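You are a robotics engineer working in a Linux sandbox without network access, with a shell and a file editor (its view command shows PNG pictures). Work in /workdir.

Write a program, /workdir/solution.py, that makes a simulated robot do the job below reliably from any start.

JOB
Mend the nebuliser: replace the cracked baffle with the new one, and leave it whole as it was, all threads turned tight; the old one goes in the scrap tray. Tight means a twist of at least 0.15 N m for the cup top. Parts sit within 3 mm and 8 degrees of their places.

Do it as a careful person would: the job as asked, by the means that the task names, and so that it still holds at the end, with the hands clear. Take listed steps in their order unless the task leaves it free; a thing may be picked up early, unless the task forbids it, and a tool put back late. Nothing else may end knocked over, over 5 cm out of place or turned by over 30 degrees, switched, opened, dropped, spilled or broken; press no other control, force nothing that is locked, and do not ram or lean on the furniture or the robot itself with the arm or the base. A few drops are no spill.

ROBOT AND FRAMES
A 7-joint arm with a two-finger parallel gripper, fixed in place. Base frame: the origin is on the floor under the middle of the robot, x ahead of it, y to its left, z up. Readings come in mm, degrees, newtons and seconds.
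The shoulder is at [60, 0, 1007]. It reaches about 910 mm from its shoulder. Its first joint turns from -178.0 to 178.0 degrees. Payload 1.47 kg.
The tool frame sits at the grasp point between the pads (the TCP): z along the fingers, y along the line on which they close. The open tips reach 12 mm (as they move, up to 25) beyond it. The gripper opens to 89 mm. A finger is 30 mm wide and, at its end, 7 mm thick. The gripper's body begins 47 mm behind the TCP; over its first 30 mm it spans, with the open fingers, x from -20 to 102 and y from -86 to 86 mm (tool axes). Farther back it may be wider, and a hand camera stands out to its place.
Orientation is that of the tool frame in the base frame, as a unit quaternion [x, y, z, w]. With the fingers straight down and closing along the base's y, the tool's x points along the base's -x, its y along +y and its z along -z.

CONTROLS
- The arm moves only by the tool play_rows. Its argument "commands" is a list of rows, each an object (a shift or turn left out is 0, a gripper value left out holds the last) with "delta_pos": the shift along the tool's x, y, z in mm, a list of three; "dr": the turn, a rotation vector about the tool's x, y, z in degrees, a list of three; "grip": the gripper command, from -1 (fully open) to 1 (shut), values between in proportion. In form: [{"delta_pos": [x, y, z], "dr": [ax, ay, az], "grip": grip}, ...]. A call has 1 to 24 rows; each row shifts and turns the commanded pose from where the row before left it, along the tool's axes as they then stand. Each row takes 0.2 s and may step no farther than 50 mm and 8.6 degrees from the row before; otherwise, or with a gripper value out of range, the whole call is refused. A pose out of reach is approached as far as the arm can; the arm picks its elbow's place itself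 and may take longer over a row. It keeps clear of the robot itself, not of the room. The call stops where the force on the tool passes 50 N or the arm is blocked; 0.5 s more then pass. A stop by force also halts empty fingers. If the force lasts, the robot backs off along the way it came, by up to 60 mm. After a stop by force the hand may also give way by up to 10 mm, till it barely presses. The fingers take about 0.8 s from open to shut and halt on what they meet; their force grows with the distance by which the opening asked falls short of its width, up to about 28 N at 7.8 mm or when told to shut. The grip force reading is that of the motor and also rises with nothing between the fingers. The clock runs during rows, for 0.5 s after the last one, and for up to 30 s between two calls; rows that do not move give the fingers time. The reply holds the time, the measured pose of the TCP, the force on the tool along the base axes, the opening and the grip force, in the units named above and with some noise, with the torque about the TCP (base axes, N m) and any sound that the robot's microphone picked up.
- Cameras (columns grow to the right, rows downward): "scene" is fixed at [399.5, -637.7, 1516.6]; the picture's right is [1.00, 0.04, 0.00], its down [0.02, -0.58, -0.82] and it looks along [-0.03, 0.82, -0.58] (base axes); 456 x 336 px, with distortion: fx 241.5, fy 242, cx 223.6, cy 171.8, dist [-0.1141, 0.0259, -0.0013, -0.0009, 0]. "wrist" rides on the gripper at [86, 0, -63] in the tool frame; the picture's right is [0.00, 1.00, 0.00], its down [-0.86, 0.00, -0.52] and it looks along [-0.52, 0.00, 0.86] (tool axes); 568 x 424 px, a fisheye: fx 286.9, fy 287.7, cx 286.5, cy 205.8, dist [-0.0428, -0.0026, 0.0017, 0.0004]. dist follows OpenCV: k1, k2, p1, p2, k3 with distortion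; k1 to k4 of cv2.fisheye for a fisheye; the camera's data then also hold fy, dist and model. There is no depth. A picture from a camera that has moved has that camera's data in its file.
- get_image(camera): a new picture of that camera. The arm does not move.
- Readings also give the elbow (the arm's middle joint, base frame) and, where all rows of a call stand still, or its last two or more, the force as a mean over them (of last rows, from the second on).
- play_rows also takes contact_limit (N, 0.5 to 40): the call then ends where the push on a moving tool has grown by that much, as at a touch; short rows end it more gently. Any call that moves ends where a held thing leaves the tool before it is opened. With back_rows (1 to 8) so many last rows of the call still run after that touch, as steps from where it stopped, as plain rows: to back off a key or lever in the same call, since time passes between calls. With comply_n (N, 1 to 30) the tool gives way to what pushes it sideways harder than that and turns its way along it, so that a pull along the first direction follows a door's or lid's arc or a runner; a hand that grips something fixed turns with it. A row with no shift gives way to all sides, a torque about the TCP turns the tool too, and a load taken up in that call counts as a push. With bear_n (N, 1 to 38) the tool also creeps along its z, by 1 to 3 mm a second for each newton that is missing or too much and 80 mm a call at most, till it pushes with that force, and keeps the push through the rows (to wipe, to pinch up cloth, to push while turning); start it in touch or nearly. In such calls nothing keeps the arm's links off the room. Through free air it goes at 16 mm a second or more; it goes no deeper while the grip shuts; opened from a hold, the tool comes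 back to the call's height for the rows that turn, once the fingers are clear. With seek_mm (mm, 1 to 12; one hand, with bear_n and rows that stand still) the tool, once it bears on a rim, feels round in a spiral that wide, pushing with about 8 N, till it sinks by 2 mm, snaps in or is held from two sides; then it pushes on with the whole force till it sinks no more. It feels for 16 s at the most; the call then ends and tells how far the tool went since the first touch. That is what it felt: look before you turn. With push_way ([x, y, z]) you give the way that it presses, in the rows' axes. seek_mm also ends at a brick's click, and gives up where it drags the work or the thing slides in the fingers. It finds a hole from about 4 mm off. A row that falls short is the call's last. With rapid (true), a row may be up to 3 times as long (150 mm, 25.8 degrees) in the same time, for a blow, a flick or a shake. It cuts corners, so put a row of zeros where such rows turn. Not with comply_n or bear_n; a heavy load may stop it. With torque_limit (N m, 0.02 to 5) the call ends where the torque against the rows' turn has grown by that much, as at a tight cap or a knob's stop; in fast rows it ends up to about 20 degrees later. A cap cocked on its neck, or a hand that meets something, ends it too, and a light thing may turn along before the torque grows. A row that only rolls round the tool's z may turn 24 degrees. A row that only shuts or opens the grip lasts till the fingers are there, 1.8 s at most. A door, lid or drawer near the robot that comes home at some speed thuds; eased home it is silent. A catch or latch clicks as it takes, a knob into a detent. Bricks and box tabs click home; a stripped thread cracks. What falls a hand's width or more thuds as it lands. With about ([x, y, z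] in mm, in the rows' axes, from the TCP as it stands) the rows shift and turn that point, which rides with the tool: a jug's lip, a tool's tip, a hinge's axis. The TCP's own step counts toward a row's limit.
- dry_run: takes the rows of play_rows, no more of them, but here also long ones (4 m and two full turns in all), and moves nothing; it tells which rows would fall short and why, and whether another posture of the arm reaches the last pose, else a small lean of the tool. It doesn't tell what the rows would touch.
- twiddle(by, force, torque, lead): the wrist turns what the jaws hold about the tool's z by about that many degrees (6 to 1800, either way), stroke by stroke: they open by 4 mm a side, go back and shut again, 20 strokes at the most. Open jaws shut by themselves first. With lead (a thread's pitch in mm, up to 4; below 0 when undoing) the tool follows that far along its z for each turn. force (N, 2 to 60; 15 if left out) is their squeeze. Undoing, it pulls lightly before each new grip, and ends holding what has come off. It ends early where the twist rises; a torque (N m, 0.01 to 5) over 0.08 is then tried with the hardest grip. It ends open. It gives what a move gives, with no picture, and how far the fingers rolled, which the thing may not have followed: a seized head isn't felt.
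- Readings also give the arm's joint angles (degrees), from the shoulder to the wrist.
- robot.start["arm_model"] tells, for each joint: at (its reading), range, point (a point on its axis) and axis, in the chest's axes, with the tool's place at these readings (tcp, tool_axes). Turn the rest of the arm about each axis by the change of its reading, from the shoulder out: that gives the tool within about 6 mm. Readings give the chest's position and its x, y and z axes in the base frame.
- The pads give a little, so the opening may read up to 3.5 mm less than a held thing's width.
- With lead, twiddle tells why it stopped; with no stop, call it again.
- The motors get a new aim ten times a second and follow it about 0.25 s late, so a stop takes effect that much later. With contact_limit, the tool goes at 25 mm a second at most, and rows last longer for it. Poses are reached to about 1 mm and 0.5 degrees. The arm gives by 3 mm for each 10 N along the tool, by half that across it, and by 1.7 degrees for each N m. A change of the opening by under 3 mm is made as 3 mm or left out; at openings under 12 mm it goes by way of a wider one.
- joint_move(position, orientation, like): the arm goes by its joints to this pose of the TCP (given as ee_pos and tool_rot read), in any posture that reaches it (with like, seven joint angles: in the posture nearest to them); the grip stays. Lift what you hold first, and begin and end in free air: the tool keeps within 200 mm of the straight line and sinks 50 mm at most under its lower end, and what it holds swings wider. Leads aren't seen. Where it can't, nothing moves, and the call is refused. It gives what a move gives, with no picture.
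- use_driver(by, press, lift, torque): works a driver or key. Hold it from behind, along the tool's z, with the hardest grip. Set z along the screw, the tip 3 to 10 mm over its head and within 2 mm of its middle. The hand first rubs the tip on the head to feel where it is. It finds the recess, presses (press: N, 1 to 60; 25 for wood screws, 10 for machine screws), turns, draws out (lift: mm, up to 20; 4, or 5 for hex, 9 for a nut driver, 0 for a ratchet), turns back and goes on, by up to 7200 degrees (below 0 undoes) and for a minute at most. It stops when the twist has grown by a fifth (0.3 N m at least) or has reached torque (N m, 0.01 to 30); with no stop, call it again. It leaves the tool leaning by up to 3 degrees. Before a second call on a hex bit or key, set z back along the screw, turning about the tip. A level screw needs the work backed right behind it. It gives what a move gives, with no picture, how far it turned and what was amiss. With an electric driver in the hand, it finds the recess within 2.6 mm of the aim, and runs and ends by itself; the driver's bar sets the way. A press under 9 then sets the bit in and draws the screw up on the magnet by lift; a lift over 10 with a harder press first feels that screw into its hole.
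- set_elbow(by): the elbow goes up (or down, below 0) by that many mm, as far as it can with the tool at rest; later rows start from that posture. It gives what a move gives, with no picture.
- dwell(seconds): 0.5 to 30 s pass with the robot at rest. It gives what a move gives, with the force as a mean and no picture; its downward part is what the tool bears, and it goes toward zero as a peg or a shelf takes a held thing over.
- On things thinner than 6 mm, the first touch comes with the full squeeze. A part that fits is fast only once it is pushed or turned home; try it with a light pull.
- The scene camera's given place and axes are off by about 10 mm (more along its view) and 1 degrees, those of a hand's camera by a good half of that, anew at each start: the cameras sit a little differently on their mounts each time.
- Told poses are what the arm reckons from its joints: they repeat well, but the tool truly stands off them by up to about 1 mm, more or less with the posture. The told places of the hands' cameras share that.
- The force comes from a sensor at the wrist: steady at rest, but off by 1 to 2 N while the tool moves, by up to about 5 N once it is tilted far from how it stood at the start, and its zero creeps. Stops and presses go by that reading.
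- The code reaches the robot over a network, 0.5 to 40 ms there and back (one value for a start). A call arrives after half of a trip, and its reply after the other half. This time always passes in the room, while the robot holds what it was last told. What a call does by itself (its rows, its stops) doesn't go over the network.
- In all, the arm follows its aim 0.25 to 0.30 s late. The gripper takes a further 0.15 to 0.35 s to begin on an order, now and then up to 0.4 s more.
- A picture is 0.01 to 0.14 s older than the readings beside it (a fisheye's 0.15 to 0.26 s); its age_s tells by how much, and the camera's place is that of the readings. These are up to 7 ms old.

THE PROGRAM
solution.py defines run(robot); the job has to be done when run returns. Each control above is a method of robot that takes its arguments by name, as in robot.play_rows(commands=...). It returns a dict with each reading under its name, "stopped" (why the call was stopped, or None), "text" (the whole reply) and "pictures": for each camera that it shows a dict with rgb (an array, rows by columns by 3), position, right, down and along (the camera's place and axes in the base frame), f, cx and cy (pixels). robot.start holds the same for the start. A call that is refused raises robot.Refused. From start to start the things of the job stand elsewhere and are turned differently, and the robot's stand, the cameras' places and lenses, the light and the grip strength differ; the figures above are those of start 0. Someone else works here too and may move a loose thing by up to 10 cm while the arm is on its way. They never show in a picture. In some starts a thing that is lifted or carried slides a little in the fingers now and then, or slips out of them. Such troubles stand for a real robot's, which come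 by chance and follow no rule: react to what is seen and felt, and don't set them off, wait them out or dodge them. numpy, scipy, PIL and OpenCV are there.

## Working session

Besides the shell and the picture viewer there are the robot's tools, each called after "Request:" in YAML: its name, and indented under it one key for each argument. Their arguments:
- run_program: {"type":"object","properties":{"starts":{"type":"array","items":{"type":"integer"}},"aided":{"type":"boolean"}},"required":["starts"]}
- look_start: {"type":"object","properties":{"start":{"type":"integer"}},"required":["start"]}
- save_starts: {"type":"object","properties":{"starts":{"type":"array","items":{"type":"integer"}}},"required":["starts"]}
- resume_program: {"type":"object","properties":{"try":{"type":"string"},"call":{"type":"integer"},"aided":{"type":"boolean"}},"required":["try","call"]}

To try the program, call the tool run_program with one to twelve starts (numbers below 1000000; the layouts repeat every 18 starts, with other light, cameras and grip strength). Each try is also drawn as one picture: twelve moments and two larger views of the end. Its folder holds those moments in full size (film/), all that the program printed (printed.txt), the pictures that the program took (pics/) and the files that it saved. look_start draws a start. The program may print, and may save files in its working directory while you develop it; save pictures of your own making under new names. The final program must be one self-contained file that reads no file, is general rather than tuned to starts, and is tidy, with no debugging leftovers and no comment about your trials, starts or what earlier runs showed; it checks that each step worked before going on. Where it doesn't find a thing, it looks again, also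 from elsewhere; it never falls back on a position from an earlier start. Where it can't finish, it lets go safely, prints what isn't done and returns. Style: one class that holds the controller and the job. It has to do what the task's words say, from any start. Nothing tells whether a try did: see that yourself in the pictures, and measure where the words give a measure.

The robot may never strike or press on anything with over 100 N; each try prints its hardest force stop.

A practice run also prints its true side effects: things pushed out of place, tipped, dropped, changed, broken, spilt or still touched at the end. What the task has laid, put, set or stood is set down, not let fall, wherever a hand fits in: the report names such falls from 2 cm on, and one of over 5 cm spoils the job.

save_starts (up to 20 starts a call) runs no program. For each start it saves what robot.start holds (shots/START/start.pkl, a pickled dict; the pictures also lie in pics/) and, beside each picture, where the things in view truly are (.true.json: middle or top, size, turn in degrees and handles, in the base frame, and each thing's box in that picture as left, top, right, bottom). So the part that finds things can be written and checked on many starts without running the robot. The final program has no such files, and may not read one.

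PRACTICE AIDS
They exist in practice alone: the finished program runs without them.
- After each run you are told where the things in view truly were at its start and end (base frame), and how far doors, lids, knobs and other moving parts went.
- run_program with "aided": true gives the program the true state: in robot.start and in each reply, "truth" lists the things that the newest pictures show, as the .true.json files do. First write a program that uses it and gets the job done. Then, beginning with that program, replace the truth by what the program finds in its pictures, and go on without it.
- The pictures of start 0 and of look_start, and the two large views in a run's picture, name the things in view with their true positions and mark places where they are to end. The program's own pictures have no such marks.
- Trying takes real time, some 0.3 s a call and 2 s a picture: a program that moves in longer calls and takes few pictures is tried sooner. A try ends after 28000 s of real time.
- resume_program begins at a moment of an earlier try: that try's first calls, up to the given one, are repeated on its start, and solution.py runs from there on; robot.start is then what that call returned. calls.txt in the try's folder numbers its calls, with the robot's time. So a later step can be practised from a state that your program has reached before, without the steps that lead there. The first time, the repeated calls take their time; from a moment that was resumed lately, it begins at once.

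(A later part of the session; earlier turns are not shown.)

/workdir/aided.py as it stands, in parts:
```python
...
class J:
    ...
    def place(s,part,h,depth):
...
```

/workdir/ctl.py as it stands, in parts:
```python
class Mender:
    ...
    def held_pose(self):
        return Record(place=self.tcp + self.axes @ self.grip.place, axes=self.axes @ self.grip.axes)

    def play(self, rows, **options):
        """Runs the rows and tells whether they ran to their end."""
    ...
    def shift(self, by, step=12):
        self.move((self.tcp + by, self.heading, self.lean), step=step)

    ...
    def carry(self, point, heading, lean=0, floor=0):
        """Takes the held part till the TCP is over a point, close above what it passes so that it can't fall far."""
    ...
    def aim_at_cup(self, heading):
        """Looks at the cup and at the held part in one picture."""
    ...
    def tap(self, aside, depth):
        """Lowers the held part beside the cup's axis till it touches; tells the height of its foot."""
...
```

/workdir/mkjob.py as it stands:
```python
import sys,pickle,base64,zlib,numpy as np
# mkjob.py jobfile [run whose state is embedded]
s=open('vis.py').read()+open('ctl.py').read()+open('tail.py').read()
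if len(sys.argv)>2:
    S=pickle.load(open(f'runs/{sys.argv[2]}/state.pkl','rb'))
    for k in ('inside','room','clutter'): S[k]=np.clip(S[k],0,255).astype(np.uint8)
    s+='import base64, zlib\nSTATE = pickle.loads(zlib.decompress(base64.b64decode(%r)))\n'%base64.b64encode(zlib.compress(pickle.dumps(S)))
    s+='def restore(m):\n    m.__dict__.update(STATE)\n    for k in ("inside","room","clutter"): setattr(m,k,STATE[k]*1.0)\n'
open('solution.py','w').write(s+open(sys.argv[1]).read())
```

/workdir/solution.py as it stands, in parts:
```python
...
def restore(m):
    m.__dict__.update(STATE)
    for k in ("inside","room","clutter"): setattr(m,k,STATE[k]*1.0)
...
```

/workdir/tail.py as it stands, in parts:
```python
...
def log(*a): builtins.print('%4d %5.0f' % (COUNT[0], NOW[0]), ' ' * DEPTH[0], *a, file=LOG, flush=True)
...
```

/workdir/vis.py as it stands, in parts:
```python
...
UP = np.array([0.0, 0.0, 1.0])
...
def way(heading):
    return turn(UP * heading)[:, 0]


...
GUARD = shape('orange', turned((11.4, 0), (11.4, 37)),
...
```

```bash
cd /workdir && for d in $(ls -d runs/* | tail -2); do echo $d; grep -E "RESULT|#|aim_at|PRINT" $d/log.txt | cut -c1-250; done
```

```text
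runs/021_start24
   2   330  < aim_at_cup 126.1 = None cup [425.3 -91.8 740. ] front 147.8 err [1.3 0.8 0. ] -0.2
   6   343  # [424.6 -92.3 879.5] 44.0 ['the tool went since the first touch: [-2.6, -0.7, -3.4]', 'stopped in row 4: it sank and bears again, or is held from two sides; the commanded pose is now the measured one']
   6   343  RESULT 1.5 0 [ -0.6  -0.4 111.3] [0.2, -0.2, 0.2] 9.099999999999966
   9   346  < aim_at_cup 126.1 = None cup [423.4 -92.  740. ] front 146.6 err [1.  1.2 0. ] -0.4
  16   360  # [422.2 -91.4 879.4] 43.7 ['the tool went since the first touch: [-0.6, -1.1, -3.2]', 'stopped in row 4: it sank and bears again, or is held from two sides; the commanded pose is now the measured one']
  16   360  RESULT 1.5 120 [ -1.3   0.7 111.5] [-0.3, -0.4, 0.3] 6.900000000000034
  19   363  < aim_at_cup 126.1 = None cup [421.5 -91.4 740. ] front 145.6 err [1.6 0.4 0. ] -0.4
  23   376  # [420.3 -91.1 879.3] 43.7 ['the tool went since the first touch: [-0.6, 1.4, -3.2]', 'stopped in row 4: it sank and bears again, or is held from two sides; the commanded pose is now the measured one']
  23   376  RESULT 1.5 240 [ -1.2   0.3 111.6] [0.2, -0.5, 0.0] 7.899999999999977
  26   378  < aim_at_cup 126.1 = None cup [419.6 -91.1 740. ] front 144.5 err [1.2 1.4 0. ] -0.5
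  30   392  # [417.8 -91.1 879.3] 43.7 ['the tool went since the first touch: [-3.4, -2.5, -3.3]', 'stopped in row 4: it sank and bears again, or is held from two sides; the commanded pose is now the measured one']
  30   392  RESULT 2.5 60 [ -1.9  -0.1 111.6] [0.5, -0.2, 0.2] 8.899999999999977
  33   395  < aim_at_cup 126.1 = None cup [416.8 -91.7 740. ] front 143.2 err [1.5 1.  0. ] 0.2
  40   408  # [415.8 -91.8 879.2] 43.7 ['the tool went since the first touch: [1.0, -0.2, -3.2]', 'stopped in row 4: it sank and bears again, or is held from two sides; the commanded pose is now the measured one']
  40   408  RESULT 2.5 180 [ -1.   -0.4 111.7] [0.4, -0.4, 0.6] 5.300000000000011
  43   410  < aim_at_cup 126.1 = None cup [414.4 -91.7 740. ] front 141.8 err [1.5 0.7 0. ] -0.2
  50   425  # [414.4 -91.4 879.1] 43.7 ['the tool went since the first touch: [-2.0, 2.3, -3.2]', 'stopped in row 4: it sank and bears again, or is held from two sides; the commanded pose is now the measured one']
  50   425  RESULT 2.5 300 [ -0.1   0.2 111.5] [0.7, -0.6, 0.0] 8.0
  53   428  < aim_at_cup 126.1 = None cup [412.9 -91.  740. ] front 140.6 err [0.5 1.  0. ] -0.4
  59   440  # [412.6 -92.4 879.2] 43.7 ['the tool went since the first touch: [-0.2, -1.3, 0.0]', 'stopped in row 4: it sank and bears again, or is held from two sides; the commanded pose is now the measured one']
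  59   440  RESULT 0 0 [ -0.2  -1.6 111.5] [0.6, -2.2, -0.7] 5.100000000000023
  62   443  < aim_at_cup 126.1 = None cup [411.  -92.2 740. ] front 139.1 err [1.6 1.  0. ] 0.1
runs/022_start24
   2   429  < aim_at_cup -32.7 = None cup [424.4 -92.4 740. ] front 148.7 err [ 1.   0.8 -0. ] 1.7
   8   442  # [424.3 -91.5 912.7] 26.9 ['the tool went since the first touch: [-1.7, 0.5, -6.6]', 'stopped in row 4: it sank and bears again, or is held from two sides; the commanded pose is now the measured one']
   8   442  RESULT 1.5 0 [ -0.2   0.7 144.7] [0.8, -0.2, 0.2] 7.2000000000000455
  14   451  < aim_at_cup -32.7 = None cup [424.4 -92.4 740. ] front 148.6 err [ 1.   0.8 -0. ] 1.6
  21   467  # [424.  -93.5 911.9] 26.3 ['the tool went since the first touch: [-0.3, -1.5, -3.9]', 'stopped in row 4: it sank and bears again, or is held from two sides; the commanded pose is now the measured one']
  21   467  RESULT 1.5 120 [ -0.3  -1.  144.3] [0.8, -0.6, 0.6] 8.799999999999955
  27   476  < aim_at_cup -32.7 = None cup [424.2 -93.5 740. ] front 147.4 err [ 0.4  0.3 -0. ] 1.4
  33   491  # [423.4 -93.5 915.8] 26.9 ['the tool went since the first touch: [-0.1, 1.4, -3.9]', 'stopped in row 4: it sank and bears again, or is held from two sides; the commanded pose is now the measured one']
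  33   491  RESULT 1.5 240 [ -0.6   0.3 147.8] [0.8, 1.0, 2.1] 8.800000000000011
  38   498  < aim_at_cup -32.7 = None cup [424.3 -93.8 740. ] front 147.4 err [ 0.4  0.1 -0. ] 1.4
  44   516  # [423.7 -93.3 912.4] 26.9 ['the tool went since the first touch: [-2.1, -1.7, -7.1]', 'stopped in row 4: it sank and bears again, or is held from two sides; the commanded pose is now the measured one']
  44   516  RESULT 2.5 60 [ -0.6   0.4 144.7] [1.1, -0.3, 0.7] 12.100000000000023
  50   526  < aim_at_cup -32.7 = None cup [424.4 -93.7 740. ] front 147.5 err [ 0.5  0.1 -0. ] 1.5
  55   540  # [423.3 -95.  912.5] 26.9 ['the tool went since the first touch: [0.6, -1.3, -5.5]', 'stopped in row 4: it sank and bears again, or is held from two sides; the commanded pose is now the measured one']
  55   540  RESULT 2.5 180 [ -0.9  -1.4 145. ] [0.8, -0.1, 0.5] 8.800000000000068
  60   547  < aim_at_cup -32.7 = None cup [424.1 -95.6 740. ] front 145.7 err [ 0.8  0.9 -0. ] 0.7
  65   559  # [423.5 -95.5 914.6] 26.9 ['the tool went since the first touch: [-2.5, 2.9, -4.8]', 'stopped in row 4: it sank and bears again, or is held from two sides; the commanded pose is now the measured one']
  65   559  RESULT 2.5 300 [ -0.7   0.2 147. ] [0.4, 0.1, 2.0] 7.399999999999977
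  70   567  < aim_at_cup -32.7 = None cup [424.1 -95.7 740. ] front 145.8 err [ 0.8  0.7 -0. ] 0.8
  74   581  # [424.2 -95.3 911.5] 26.9 ['the tool went since the first touch: [-0.1, 0.6, -7.2]', 'stopped in row 4: it sank and bears again, or is held from two sides; the commanded pose is now the measured one']
  74   581  RESULT 0 0 [ -0.3   0.6 144.3] [0.7, -0.6, 0.6] 10.600000000000023
  80   591  < aim_at_cup -32.7 = None cup [424.2 -95.7 740. ] front 145.8 err [ 0.9  0.8 -0. ] 0.8
```

```bash
cd /workdir && cat > j_seek.py <<'E'
def job(m):
    restore(m)
    part = GUARD if m.reading['width'] > 20 else NEW_BAFFLE
    for k in ('mouthpiece', 'cup top', 'spray guard'): m.poses.pop(k)
    m.held, m.grip = part, Record(place=np.array([0, 0, part.hold * 1.0]), axes=np.diag([-1., 1, -1]), width=m.reading['width'])
    h = m.heading
    m.aim_at_cup(h)
    m.carry(m.cup, h)
    for r, a in ((1.5, 0), (1.5, 120), (1.5, 240), (2.5, 60), (2.5, 180), (3.5, 300)):
        z = m.tap(r * way(a), part.seat - 4)
        t = m.reading['time']
        m.play([{}] * 4, bear_n=6, seek_mm=4)
        log('RESULT', r, a, z, m.held_pose.place - m.cup, m.reading['ft_force'], m.reading['time'] - t)
        m.shift((m.cup[2] + 135 - m.held_pose.place[2]) * UP, step=6)
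        m.aim_at_cup(h)
        m.carry(m.cup, h)
E
python3 mkjob.py j_seek.py 020_start24
```

```text
(no output)
```

Request:
resume_program:
  try: "020_start24"
  call: 135
  aided: true

```text
start 24: the program ran to its end; ended at 334 s after 52 calls; force stops 0; side effects: nb baffle is still touched; picture: runs/023_start24/film.png
truly, at the start (base frame, mm): loan nebuliser middle [444.0, -62.0, 797.0], turned -122.0 degrees; new baffle middle [538.0, 184.0, 764.0], turned -32.0 degrees; cup top middle [425.0, -92.0, 868.0], turned -122.0 degrees; mouthpiece middle [415.0, -85.0, 898.0], turned -122.0 degrees; scrap tray inside top [495.0, -310.0, 744.0], turned -118.0 degrees; white spares tray middle [522.0, 178.0, 744.0], turned -67.0 degrees
truly, at the end (base frame, mm): loan nebuliser middle [442.0, -63.0, 797.0], turned -123.0 degrees; new baffle middle [424.0, -93.0, 890.0], turned -76.0 degrees; spray guard middle [397.0, 229.0, 758.0], turned -116.0 degrees; cup top middle [413.0, 120.0, 763.0], turned -18.0 degrees; mouthpiece middle [378.0, -220.0, 759.0], turned -137.0 degrees; cracked baffle middle [492.0, -306.0, 764.0], turned -104.0 degrees; scrap tray inside top [495.0, -310.0, 744.0], turned -118.0 degrees; scrap tray middle [495.0, -310.0, 755.0], turned -118.0 degrees; nebuliser leaflet middle [734.0, -64.0, 873.0], turned -93.0 degrees; white spares tray middle [522.0, 178.0, 744.0], turned -67.0 degrees
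```

Request:
resume_program:
  try: "020_start24"
  call: 171
  aided: true

```text
start 24: the program ran to its end; ended at 416 s after 52 calls; force stops 0; side effects: nb guard is still touched; picture: runs/024_start24/film.png
truly, at the start (base frame, mm): loan nebuliser middle [444.0, -62.0, 797.0], turned -122.0 degrees; new baffle middle [538.0, 184.0, 764.0], turned -32.0 degrees; cup top middle [425.0, -92.0, 868.0], turned -122.0 degrees; mouthpiece middle [415.0, -85.0, 898.0], turned -122.0 degrees; scrap tray inside top [495.0, -310.0, 744.0], turned -118.0 degrees; white spares tray middle [522.0, 178.0, 744.0], turned -67.0 degrees
truly, at the end (base frame, mm): loan nebuliser middle [443.0, -63.0, 797.0], turned -123.0 degrees; new baffle middle [424.0, -92.0, 852.0], turned -71.0 degrees; spray guard middle [423.0, -93.0, 905.0], turned 171.0 degrees; cup top middle [413.0, 120.0, 763.0], turned -18.0 degrees; mouthpiece middle [378.0, -220.0, 759.0], turned -137.0 degrees; cracked baffle middle [492.0, -306.0, 764.0], turned -104.0 degrees; scrap tray inside top [495.0, -310.0, 744.0], turned -118.0 degrees; scrap tray middle [495.0, -310.0, 755.0], turned -118.0 degrees; nebuliser leaflet middle [734.0, -64.0, 873.0], turned -93.0 degrees; white spares tray middle [522.0, 178.0, 744.0], turned -67.0 degrees
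```

```bash
cd /workdir && for d in $(ls -d runs/* | tail -2); do echo $d; grep -E "RESULT|#|PRINT" $d/log.txt | cut -c1-190; done
```

```text
runs/023_start24
   6   246  # [422.2 -91.4 882. ] 14.3 ['the tool went since the first touch: [-2.6, -0.3, 0.0]', 'stopped in row 4: it sank and bears again, or is held from two sides; the commanded pose is
   6   246  RESULT 1.5 0 109.5959605778188 [-0.7 -0.1 91.4] [0.0, 0.0, 0.1] 7.5
  16   264  # [422.4 -92.3 882. ] 14.3 ['the tool went since the first touch: [-0.8, -1.3, 0.1]', 'stopped in row 4: it sank and bears again, or is held from two sides; the commanded pose is
  16   264  RESULT 1.5 120 108.00774301995352 [-0.7 -0.1 91.6] [0.0, -0.2, 0.5] 6.7000000000000455
  23   282  # [422.4 -92.3 882. ] 14.3 ['the tool went since the first touch: [-0.8, 0.5, 0.0]', 'stopped in row 4: it sank and bears again, or is held from two sides; the commanded pose is 
  23   282  RESULT 1.5 240 103.96053167258844 [-0.2 -0.5 92. ] [0.9, 0.6, 0.3] 8.699999999999989
  30   297  # [423.4 -92.1 882. ] 14.3 ['the tool went since the first touch: [-0.9, -1.9, -18.1]', 'stopped in row 4: it sank and bears again, or is held from two sides; the commanded pose 
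  30   297  RESULT 2.5 60 109.86439825336026 [ 0.7  0.2 92. ] [-0.2, -0.1, 0.1] 6.099999999999966
  38   310  # [423.1 -92.5 881.9] 14.3 ['the tool went since the first touch: [1.6, 0.5, -18.0]', 'stopped in row 4: it sank and bears again, or is held from two sides; the commanded pose is
  38   310  RESULT 2.5 180 109.76767495711272 [ 0.4  0.  91.8] [-0.1, -0.1, -0.1] 3.6000000000000227
  48   328  # [423.3 -92.4 881.9] 14.3 ['the tool went since the first touch: [-2.0, 3.0, -17.8]', 'stopped in row 4: it sank and bears again, or is held from two sides; the commanded pose i
  48   328  RESULT 3.5 300 110.29619202674292 [ 0.8 -0.1 92.4] [0.0, -0.2, 0.1] 7.199999999999989
runs/024_start24
   9   306  # [424.  -89.8 881.9] 21.3 ['the tool went since the first touch: [-2.0, 1.5, -37.1]', 'stopped in row 4: it sank and bears again, or is held from two sides; the commanded pose i
   9   306  RESULT 1.5 0 132.4061095326897 [ 0.1  1.6 95.1] [-0.3, 0.1, 0.9] 9.199999999999989
  17   335  # [423.7 -92.7 881.9] 21.3 ['the tool went since the first touch: [0.0, -3.0, -0.2]']
  17   335  RESULT 1.5 120 132.25135068774887 [-0.3 -2.  95.2] [-0.4, -1.5, 5.1] 20.30000000000001
  27   355  # [424.2 -90.4 882. ] 21.3 ['the tool went since the first touch: [0.6, 3.3, -0.1]', 'stopped in row 4: it sank and bears again, or is held from two sides; the commanded pose is 
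  27   355  RESULT 1.5 240 112.45227366612903 [ 0.6  1.6 95.3] [-0.1, -0.9, 0.3] 7.300000000000011
  34   373  # [421.4 -93.2 881.9] 21.3 ['the tool went since the first touch: [-3.3, -2.4, 0.2]', 'stopped in row 4: it sank and bears again, or is held from two sides; the commanded pose is
  34   373  RESULT 2.5 60 94.83740369810585 [-1.3 -0.5 94.8] [-0.1, 0.1, 0.0] 6.0
  41   388  # [423.  -92.4 881.7] 21.3 ['the tool went since the first touch: [1.1, 0.3, -37.1]', 'stopped in row 4: it sank and bears again, or is held from two sides; the commanded pose is
  41   388  RESULT 2.5 180 131.82108666389888 [-0.4 -0.1 94.6] [0.0, -0.2, 0.3] 7.199999999999989
  48   411  # [425.  -90.5 882.1] 21.3 ['the tool went since the first touch: [-0.9, 4.7, -36.9]', 'stopped in row 4: it sank and bears again, or is held from two sides; the commanded pose i
  48   411  RESULT 3.5 300 132.1555758803172 [ 1.2  1.3 95. ] [-0.1, 0.0, 0.7] 14.700000000000045
```

```bash
cd /workdir && ls && wc -l vis.py ctl.py tail.py && cat vis.py
```

```text
aided.py
ctl.py
ds.py
e1.py
e2.py
e3.py
ed.py
j_seek.py
lib.py
m1.py
m2.py
mkjob.py
mont.py
mounts.pkl
old
pics
runs
shots
solution.py
start0
summ.py
t0.py
t1.py
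t2.py
t3.py
t4.py
t5.py
t6.py
t_map.py
t_tray.py
tail.py
tv.py
vis.py
vis_old.py
vz.py
  386 vis.py
  835 ctl.py
   78 tail.py
 1299 total
"""Mends the nebuliser: takes it apart, scraps the cracked baffle and builds it up again with the new one.

Things are found in the hand camera's pictures, first by colour and then by fitting their outlines.
Lengths are in mm, angles in degrees. A part's frame stands in the middle of its foot, z along its axis.
"""
from contextlib import suppress
from itertools import product
from types import SimpleNamespace as Record

import cv2
import numpy as np
from scipy import ndimage
from scipy.spatial import ConvexHull
from scipy.spatial.transform import Rotation

UP = np.array([0.0, 0.0, 1.0])
FLAT = np.array([1.0, 1.0, 0.0])
SHOULDER = np.array([60.0, 0.0, 1007.0])
SPAN = 630          # how far the wrist gets from the shoulder
TIPS = 25           # how far the shut fingers reach beyond the TCP
CRUISE = 210        # height over the bench at which the empty hand travels
CLEARANCE = 15      # kept between a carried part and what lies under it
LEANS = -33, 66     # how far the tool can lean with its tips on the bench
STROKE = 280        # how far the wrist rolls between two grips
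PITCH = 3           # of the cup's thread
FREE_RUN = 660      # the cup top runs loose for more than this before it seats
TIGHT = 0.35        # N m


# Geometry

def turn(vector):
    return Rotation.from_rotvec(vector, degrees=True).as_matrix()


def way(heading):
    return turn(UP * heading)[:, 0]


def bearing(vector):
    return np.degrees(np.arctan2(vector[1], vector[0]))


def wrap(angle):
    return (angle + 180) % 360 - 180


def length(vectors):
    return np.linalg.norm(vectors, axis=-1)


def unit(vectors):
    return vectors / length(vectors)[..., None]


def hand(heading, lean=0):
    """Tool axes: fingers down, the camera's side towards heading, the tips swung that way by lean."""
    return turn(UP * heading) @ turn([0, -lean, 0]) @ np.diag([1.0, -1.0, -1.0])


def outward(point):
    """The heading from the shoulder to a point; the wrist can roll about 150 degrees either way from it."""
    return bearing(point - SHOULDER)


def span(point, heading, lean):
    """How far the wrist is from the shoulder."""
    fingers = hand(heading, lean)[:, 2]
    to_wrist = point - 247 * fingers - SHOULDER
    return length(to_wrist - 76 * unit(to_wrist - fingers * (to_wrist @ fingers)))


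def in_reach(point, heading, lean):
    return (160 + 2.5 * max(lean, 0) < span(point, heading, lean) < SPAN
            and abs(heading - outward(point)) < 140 - max(2 * lean, -0.7 * lean))


def hand_points(opening):
    """Points on the outside of the fingers, the camera and the gripper's body, in the tool's frame."""
    fingers = [(x, side * (opening / 2 + y), z) for side in (-1, 1) for x in (-15, -5, 5, 15)
               for y, z in ((0, TIPS), (7, TIPS), (14, 0), (28, -22), (44, -42))]
    camera = product(range(30, 103, 18), (-20, 0, 20), [-47])
    body = product((-40, 0, 40), range(-54, 55, 18), range(-80, -261, -20))
    return np.array([*fingers, *camera, *body])


def grid(middle, half, cell):
    """A level square of points round middle."""
    ticks = np.arange(-half, half + cell / 2, cell)
    return middle + np.stack(np.meshgrid(ticks, ticks, [0.0], indexing='ij'), -1)[:, :, 0]


def turned(*profile):
    """Points on a convex solid of revolution, given as (radius, height) pairs."""
    rings = [profile[-1]]
    for low, high in zip(profile, profile[1:]):
        rings.extend(np.linspace(low, high, int(np.ceil((high[1] - low[1]) / 2)), endpoint=False))
    angles = np.radians(np.arange(0, 360, 6))
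    return np.array([(r * np.cos(a), r * np.sin(a), z) for r, z in rings for a in angles])


def rectangle(half_x, half_y, z):
    """Points round a level rectangle, without its corners."""
    return np.array([*product(range(8 - half_x, half_x - 7, 3), (-half_y, half_y), [z]),
                     *product((-half_x, half_x), range(8 - half_y, half_y - 7, 3), [z])], float)


def disc(radius):
    return cv2.getStructuringElement(cv2.MORPH_ELLIPSE, (2 * round(radius) + 1,) * 2)


# The things of the job

def shape(colour, *pieces, covers=(), hidden_below=-1, **facts):
    """A thing made of convex pieces. covers are pieces of other things that hide some of it."""
    return Record(colour=colour, pieces=list(pieces), covers=list(covers), hidden_below=hidden_below, **facts)


# Hue, its tolerance and saturation.
COLOURS = dict(teal=(179, 22, 0.75), orange=(17, 13, 0.66), yellow=(43, 17, 0.55), blue=(221, 24, 0.52),
               red=(0, 12, 0.75))
# seat: height of the fitted part's foot over the bench. hold: height of the TCP over that foot.
# entry: height at which the foot meets what it goes on or into. rests: the tilts and rolls in which it can lie.
BAFFLE = turned((7.3, 3), (7.3, 40)), turned((11.8, 0), (11.8, 3))
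SPOUT = turned((8.6, 8), (10, 37)) * [0.57, 1, 1] @ turn([0, 74.6, 0]).T + 24.2 * UP
MOUTHPIECE = shape('white', turned((13.5, 0), (13.5, 32), (9.5, 33.4)), SPOUT,
                   name='mouthpiece', size=30, seat=139, entry=151, hold=29,
                   rests=[(91, -85), (91, 85), (91, 180), (187, 0)])
CUP_TOP = shape('teal', turned((22.4, 0), (22.4, 34)), turned((9.5, 34), (9.5, 46)),
                name='cup top', size=45, seat=105, entry=114, hold=28, rests=[(90, 0), (137, 0), (180, 0)])
GUARD = shape('orange', turned((11.4, 0), (11.4, 37)),
              name='spray guard', size=27, seat=95, entry=132, hold=47, rests=[(90, 0)])
OLD_BAFFLE = shape('yellow', *BAFFLE, name='cracked baffle', size=21, seat=92, entry=114, hold=50, rests=[(97, 0)])
NEW_BAFFLE = shape('blue', *BAFFLE, name='new baffle', size=21, seat=92, entry=114, hold=50, rests=[(97, 0)])
TRAY_FLOOR, TRAY_RIM = 4, 30
TRAY = shape('red', np.vstack([rectangle(70, 55, TRAY_RIM), rectangle(67, 52, 0)]),
             name='scrap tray', size=120, rests=[])
THINGS = MOUTHPIECE, CUP_TOP, GUARD, OLD_BAFFLE, NEW_BAFFLE, TRAY
DOME = 172.6        # height of the fitted mouthpiece's top over the bench
SPOUT_HOLE = shape('dark', turned((7.5, 0)) * [0.52, 1, 1] @ turn([0, 75, 0]).T + [36.1, 0, 34.1])
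# The nebuliser's frame lies on the bench under the cup, x towards its front.
CASE = Record(middle=np.array([0, -36]), half=np.array([65, 90]), height=70)
NEBULISER = shape('white', np.array([*product(range(-65, 66, 2), range(-126, 55, 2), [CASE.height])]),
                  turned((21, CASE.height), (21, CUP_TOP.entry)), np.linspace((0, 0, 90), (-25, -100, 88), 40))
BUTTON_PLACE = np.array([27, -89, CASE.height])
BUTTON = shape('dark', turned((13.2, 0)))
OPEN_CUP = shape('dark', turned((15.2, CUP_TOP.entry)))
CLOSED_CUP = shape('teal', CUP_TOP.pieces[0] + CUP_TOP.seat * UP,
                   covers=[piece + MOUTHPIECE.seat * UP for piece in MOUTHPIECE.pieces])
# How far a fit may shift a thing along the base's axes and turn it about them.
SLIDING = (30, 30, 0, 0, 0, 0)
RESTING = (30, 30, 0, 0, 0, 10)
FLOATING = (30, 30, 30, 0, 0, 0)
TUMBLING = (30, 30, 30, 15, 15, 15)
# The bench is mapped on these points.
CELL = 3
MAP = grid(np.array([600, 0, 0]), 690, CELL)


def cells(points):
    index = np.rint((points - MAP[0, 0]) / CELL).astype(int).clip(0, len(MAP) - 1)
    return index[..., 0], index[..., 1]


def cloud(part, axes):
    """The part's points, turned by axes, from its foot."""
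    return np.vstack(part.pieces) @ axes.T


def underside(points):
    """The point under the middle of the points, level with the lowest."""
    return points.mean(0) * FLAT + points.min(0) * UP


def attitudes(tilts_and_rolls, step):
    return [turn(UP * heading) @ turn([0, tilt, 0]) @ turn(UP * roll)
            for tilt, roll in tilts_and_rolls for heading in range(0, 360, step)]


def resting_poses(part, spot):
    """The ways in which a part can stand or lie on a spot of a level surface."""
    return [(spot - underside(cloud(part, axes)), axes) for axes in attitudes([(0, 0)] + part.rests, 12)]


def propped_poses(part, middle):
    """The ways in which a part can be caught on something."""
    rolls = range(0, 360, 45) if part is MOUTHPIECE else [0]
    return [(middle - cloud(part, axes).mean(0), axes) for axes in attitudes(product(range(10, 180, 20), rolls), 24)]


def upright(pose):
    return pose.axes[2, 2] > 0.7


# Grips: a grip is the pose of a part in the tool's frame.

def width_in(part, grip_axes):
    """The part's width between the jaws, above its foot."""
    points = np.vstack(part.pieces)
    return np.ptp(points[points[:, 2] > 10 - 20 * abs(grip_axes[1, 2])] @ grip_axes[1])


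def grip_point(part, pose, axes):
    """Where the TCP has to be for the pads to close on the part with their tips clear of the ground."""
    straight = axes[:, 2] @ pose.axes[:, 2] < -0.7
    point = pose.place + (part.hold - 17 if straight else 22) * pose.axes[:, 2] - 17 * axes[:, 2]
    points = pose.place + cloud(part, pose.axes) - point
    across = points @ axes[:, 1]
    lift = points[:, 2].min() + 2.5 - TIPS * axes[2, 2] + 15 * abs(axes[2, 0])
    return point + axes[:, 1] * (across.min() + across.max()) / 2 + max(lift, 0) * UP


def placing_lean(grip):
    """The tool's lean that stands the part upright; where it can't lean that far, the one that lays it flat."""
    lean = np.degrees(np.arctan2(grip.axes[0, 2], -grip.axes[2, 2])) if abs(grip.axes[1, 2]) < 0.7 else 0
    return lean if LEANS[0] - 3 < lean < LEANS[1] else np.clip(lean - 90 * np.sign(lean), *LEANS)


def regrips(part, grip):
    """About how often a part has to be set down and taken anew before it can be fitted."""
    if (abs(grip.place[2] - part.hold - 1) < 5 and abs(grip.place[0]) < 4 and grip.axes[2, 2] < -0.998
            and (part is not MOUTHPIECE or grip.axes[0, 0] < -0.95)):
        return 0
    placed = Record(axes=hand(0, placing_lean(grip)) @ grip.axes)
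    return 1 if upright(placed) else 2 + 2 * abs(placed.axes[2, 2]) + abs(placed.axes[2, 0]) * (part is MOUTHPIECE)


# Pictures

def make_view(picture, grey, mount):
    """A hand camera's picture with colours relative to the bench's grey."""
    view = Record(rgb=cv2.GaussianBlur((picture['rgb'] / grey).astype(np.float32), (0, 0), 0.7), tints={},
                  told_eye=np.array(picture['position'], float),
                  told_axes=np.column_stack([picture['right'], picture['down'], picture['along']]),
                  focal=np.array([picture['f'], picture['fy']]), centre=np.array([picture['cx'], picture['cy']]),
                  lens=np.poly1d([*picture['dist'][::-1], 1]))
    return remount(view, mount)


def remount(view, mount):
    """Corrects the camera's told place by mount: a shift and a turn in the camera's own axes."""
    view.eye = view.told_eye + view.told_axes @ mount[:3]
    view.axes = view.told_axes @ turn(mount[3:])
    return view


def project(view, points):
    ray = (points - view.eye) @ view.axes
    aside = length(ray[..., :2]) + 1e-9
    angle = np.minimum(np.arctan2(aside, ray[..., 2]), 1.5)
    return view.centre + view.focal * ray[..., :2] * (angle * view.lens(angle ** 2) / aside)[..., None]


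def sample(view, image, points):
    """What image shows at a table of points (rows by columns by 3) of the base frame."""
    return cv2.remap(image, project(view, points).astype(np.float32), None, cv2.INTER_LINEAR)


def tint(view, colour):
    """How strongly each pixel has this colour, about 0 to 1."""
    if colour not in view.tints:
        r, g, b = cv2.split(view.rgb)
        x, y = r - (g + b) / 2, (g - b) * 0.866
        chroma = np.hypot(x, y) * 1.5 / (view.rgb.max(-1) + 0.5)
        hue, tolerance, saturation = COLOURS[colour]
        off = wrap(np.degrees(np.arctan2(y, x)) - hue) / tolerance
        view.tints[colour] = chroma / saturation * np.clip(1 - off ** 4, 0, 1)
    return view.tints[colour]


def shows(view, colour, points):
    """How clearly a view shows this colour on a grid of points. Of white only small spots count."""
    if colour in COLOURS:
        return 1.0 * (sample(view, tint(view, colour), points) > 0.3)
    light = sample(view, view.rgb, points).min(-1)
    round_about = cv2.morphologyEx(light, cv2.MORPH_OPEN, disc(27 / length(points[1, 0] - points[0, 0])))
    return np.clip((light / (round_about + 0.05) - 1) * 4.0, 0, 1)


def patches(views, colour, points, size):
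    """The patches of a colour on a grid, best first; share tells how much of a square of this size they fill."""
    count = round(size / length(points[1, 0] - points[0, 0]))
    in_all = np.min([shows(view, colour, points) for view in views], 0)
    share = ndimage.gaussian_filter(ndimage.uniform_filter(in_all, count, mode='constant'), count / 5)
    peaks = (share > 0.12) & (share == ndimage.maximum_filter(share, 2 * count))
    return sorted((Record(place=place, share=value) for place, value in zip(points[peaks], share[peaks])),
                  key=lambda patch: -patch.share)


def bare(view, points):
    """Where a grid of points is evenly of the bench's grey."""
    rgb = cv2.GaussianBlur(sample(view, view.rgb, points), (0, 0), 0.7)
    light = rgb.mean(-1)
    roughness = cv2.morphologyEx(rgb, cv2.MORPH_GRADIENT, np.ones((3, 3))).max(-1)
    even = (roughness < 0.075 * light) & (np.ptp(rgb, axis=-1) < 0.1 * light) & (light > 0.45) & (light < 1.45)
    return ndimage.binary_opening(ndimage.median_filter(even, 3), iterations=3)


def outline(view, thing, place, axes):
    """The points of a thing that lie on its outline in this view, and their outward normals."""
    clouds = [place + piece @ axes.T for piece in thing.pieces + thing.covers]
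    ahead = unit(clouds[0].mean(0) - view.eye)
    side = unit(np.cross(view.axes[:, 1], ahead))
    frame = np.column_stack([side, np.cross(ahead, side), ahead])
    rays = [(points - view.eye) @ frame for points in clouds]
    hulls = [ConvexHull(ray[:, :2] / ray[:, 2:]).equations for ray in rays]
    points, normals = [], []
    for i in range(len(thing.pieces)):
        gaps = rays[i] @ hulls[i].T
        keep = (gaps.max(1) > -0.025) & (thing.pieces[i][:, 2] > thing.hidden_below)
        for hull in hulls[:i] + hulls[i + 1:]:
            keep[keep] = (rays[i][keep] @ hull.T).max(1) > 0.8
        points.append(clouds[i][keep])
        normals.append(unit(hulls[i][gaps[keep].argmax(1)]) @ frame.T)
    return np.concatenate(points), np.concatenate(normals)


def contrast(view, colour, inner, outer):
    """How much pairs of points look like the inside and the outside of an edge; over 1 is a clear one."""
    inside, outside = sample(view, view.rgb, inner), sample(view, view.rgb, outer)
    if colour in COLOURS:
        drop = sample(view, tint(view, colour), inner) - sample(view, tint(view, colour), outer)
        return np.sqrt(np.maximum(drop, 0) * length(outside - inside)) / 0.1
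    step = (outside - inside) / (inside + outside + 0.5)
    return step.mean(-1) / 0.04 if colour == 'dark' else length(step) / 0.03


def search(views, thing, poses, half):
    """Of the poses, each shifted level by up to half, the one whose outline shows best."""
    shifts = grid(np.zeros(3), half, 1.5).reshape(-1, 1, 3)
    found = []
    for place, axes in poses:
        score = 0
        for view in views:
            points, normals = (values[::2] for values in outline(view, thing, place, axes))
            edge = contrast(view, thing.colour, points - normals + shifts, points + normals + shifts)
            score = score + (edge / (abs(edge) + 2)).mean(1)
        found.append((score.max(), place + shifts[score.argmax(), 0], axes))
    return max(found, key=lambda item: item[0])[1:]


def edges(view, colour, points, normals, reach):
    """How far along each normal the picture's edge lies, and how clear it is (0 to 1)."""
    steps = np.arange(-reach, reach + 0.1, 0.2)
    half = max(0.5, 1.1 * length(points[0] - view.eye) / view.focal[0])
    inner, outer = (points[:, None] + normals[:, None] * (steps + side)[:, None] for side in (-half, half))
    edge = contrast(view, colour, inner, outer)
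    best = (edge * (1 - 0.4 * (steps / reach) ** 2)).argmax(1)
    peak = edge[np.arange(len(best)), best]
    crest = np.maximum(edge - 0.7 * peak[:, None], 1e-9) * (abs(steps - steps[best, None]) < 2 * half)
    return crest @ steps / crest.sum(1), np.clip(peak - 0.5, 0, 1)


def fit(views, thing, place, axes, slack, reach=3, mount=None):
    """Moves a thing's outline onto the edges in the views.

    slack tells how far it may be off along and about the base's axes. Given a mount, the camera's is
    fitted too. The result's match is the share of the outline that was found.
    """
    spread = np.r_[slack, np.zeros(6) if mount is None else (5, 5, 8, 0.6, 0.6, 0.6)] + 1e-4
    total = np.zeros(12)
    for band in (reach, max(2, reach / 2), 2, 1.5, 2):
        rows, found = [], []
        for view in views:
            points, normals = outline(view, thing, place, axes)
            rows.append(np.hstack([normals, np.radians(np.cross(points - place, normals)), -normals @ view.axes,
                                   np.radians(np.cross(normals, points - view.eye)) @ view.axes]))
            found.append(edges(view, thing.colour, points, normals, band))
        rows, (offsets, weights) = np.vstack(rows), np.hstack(found)
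        step = np.zeros(12)
        for share in (1, 0.5, 0.3, 0.2, 0.2):
            trust = weights / (1 + ((offsets - rows @ step) / (share * band)) ** 2)
            step = np.linalg.solve(rows.T * trust @ rows + np.diag(spread ** -2.0),
                                   rows.T @ (trust * offsets) - total / spread ** 2)
        total += step
        place, axes = place + step[:3], turn(step[3:6]) @ axes
        if mount is not None:
            mount = mount + step[6:]
            views = [remount(view, mount) for view in views]
    return Record(place=place, axes=axes, mount=mount, match=np.mean(weights * (abs(offsets - rows @ step) < 0.8)))


def recognise(views, thing, poses, half, slack):
    return fit(views, thing, *search(views, thing, poses, half), slack)
```

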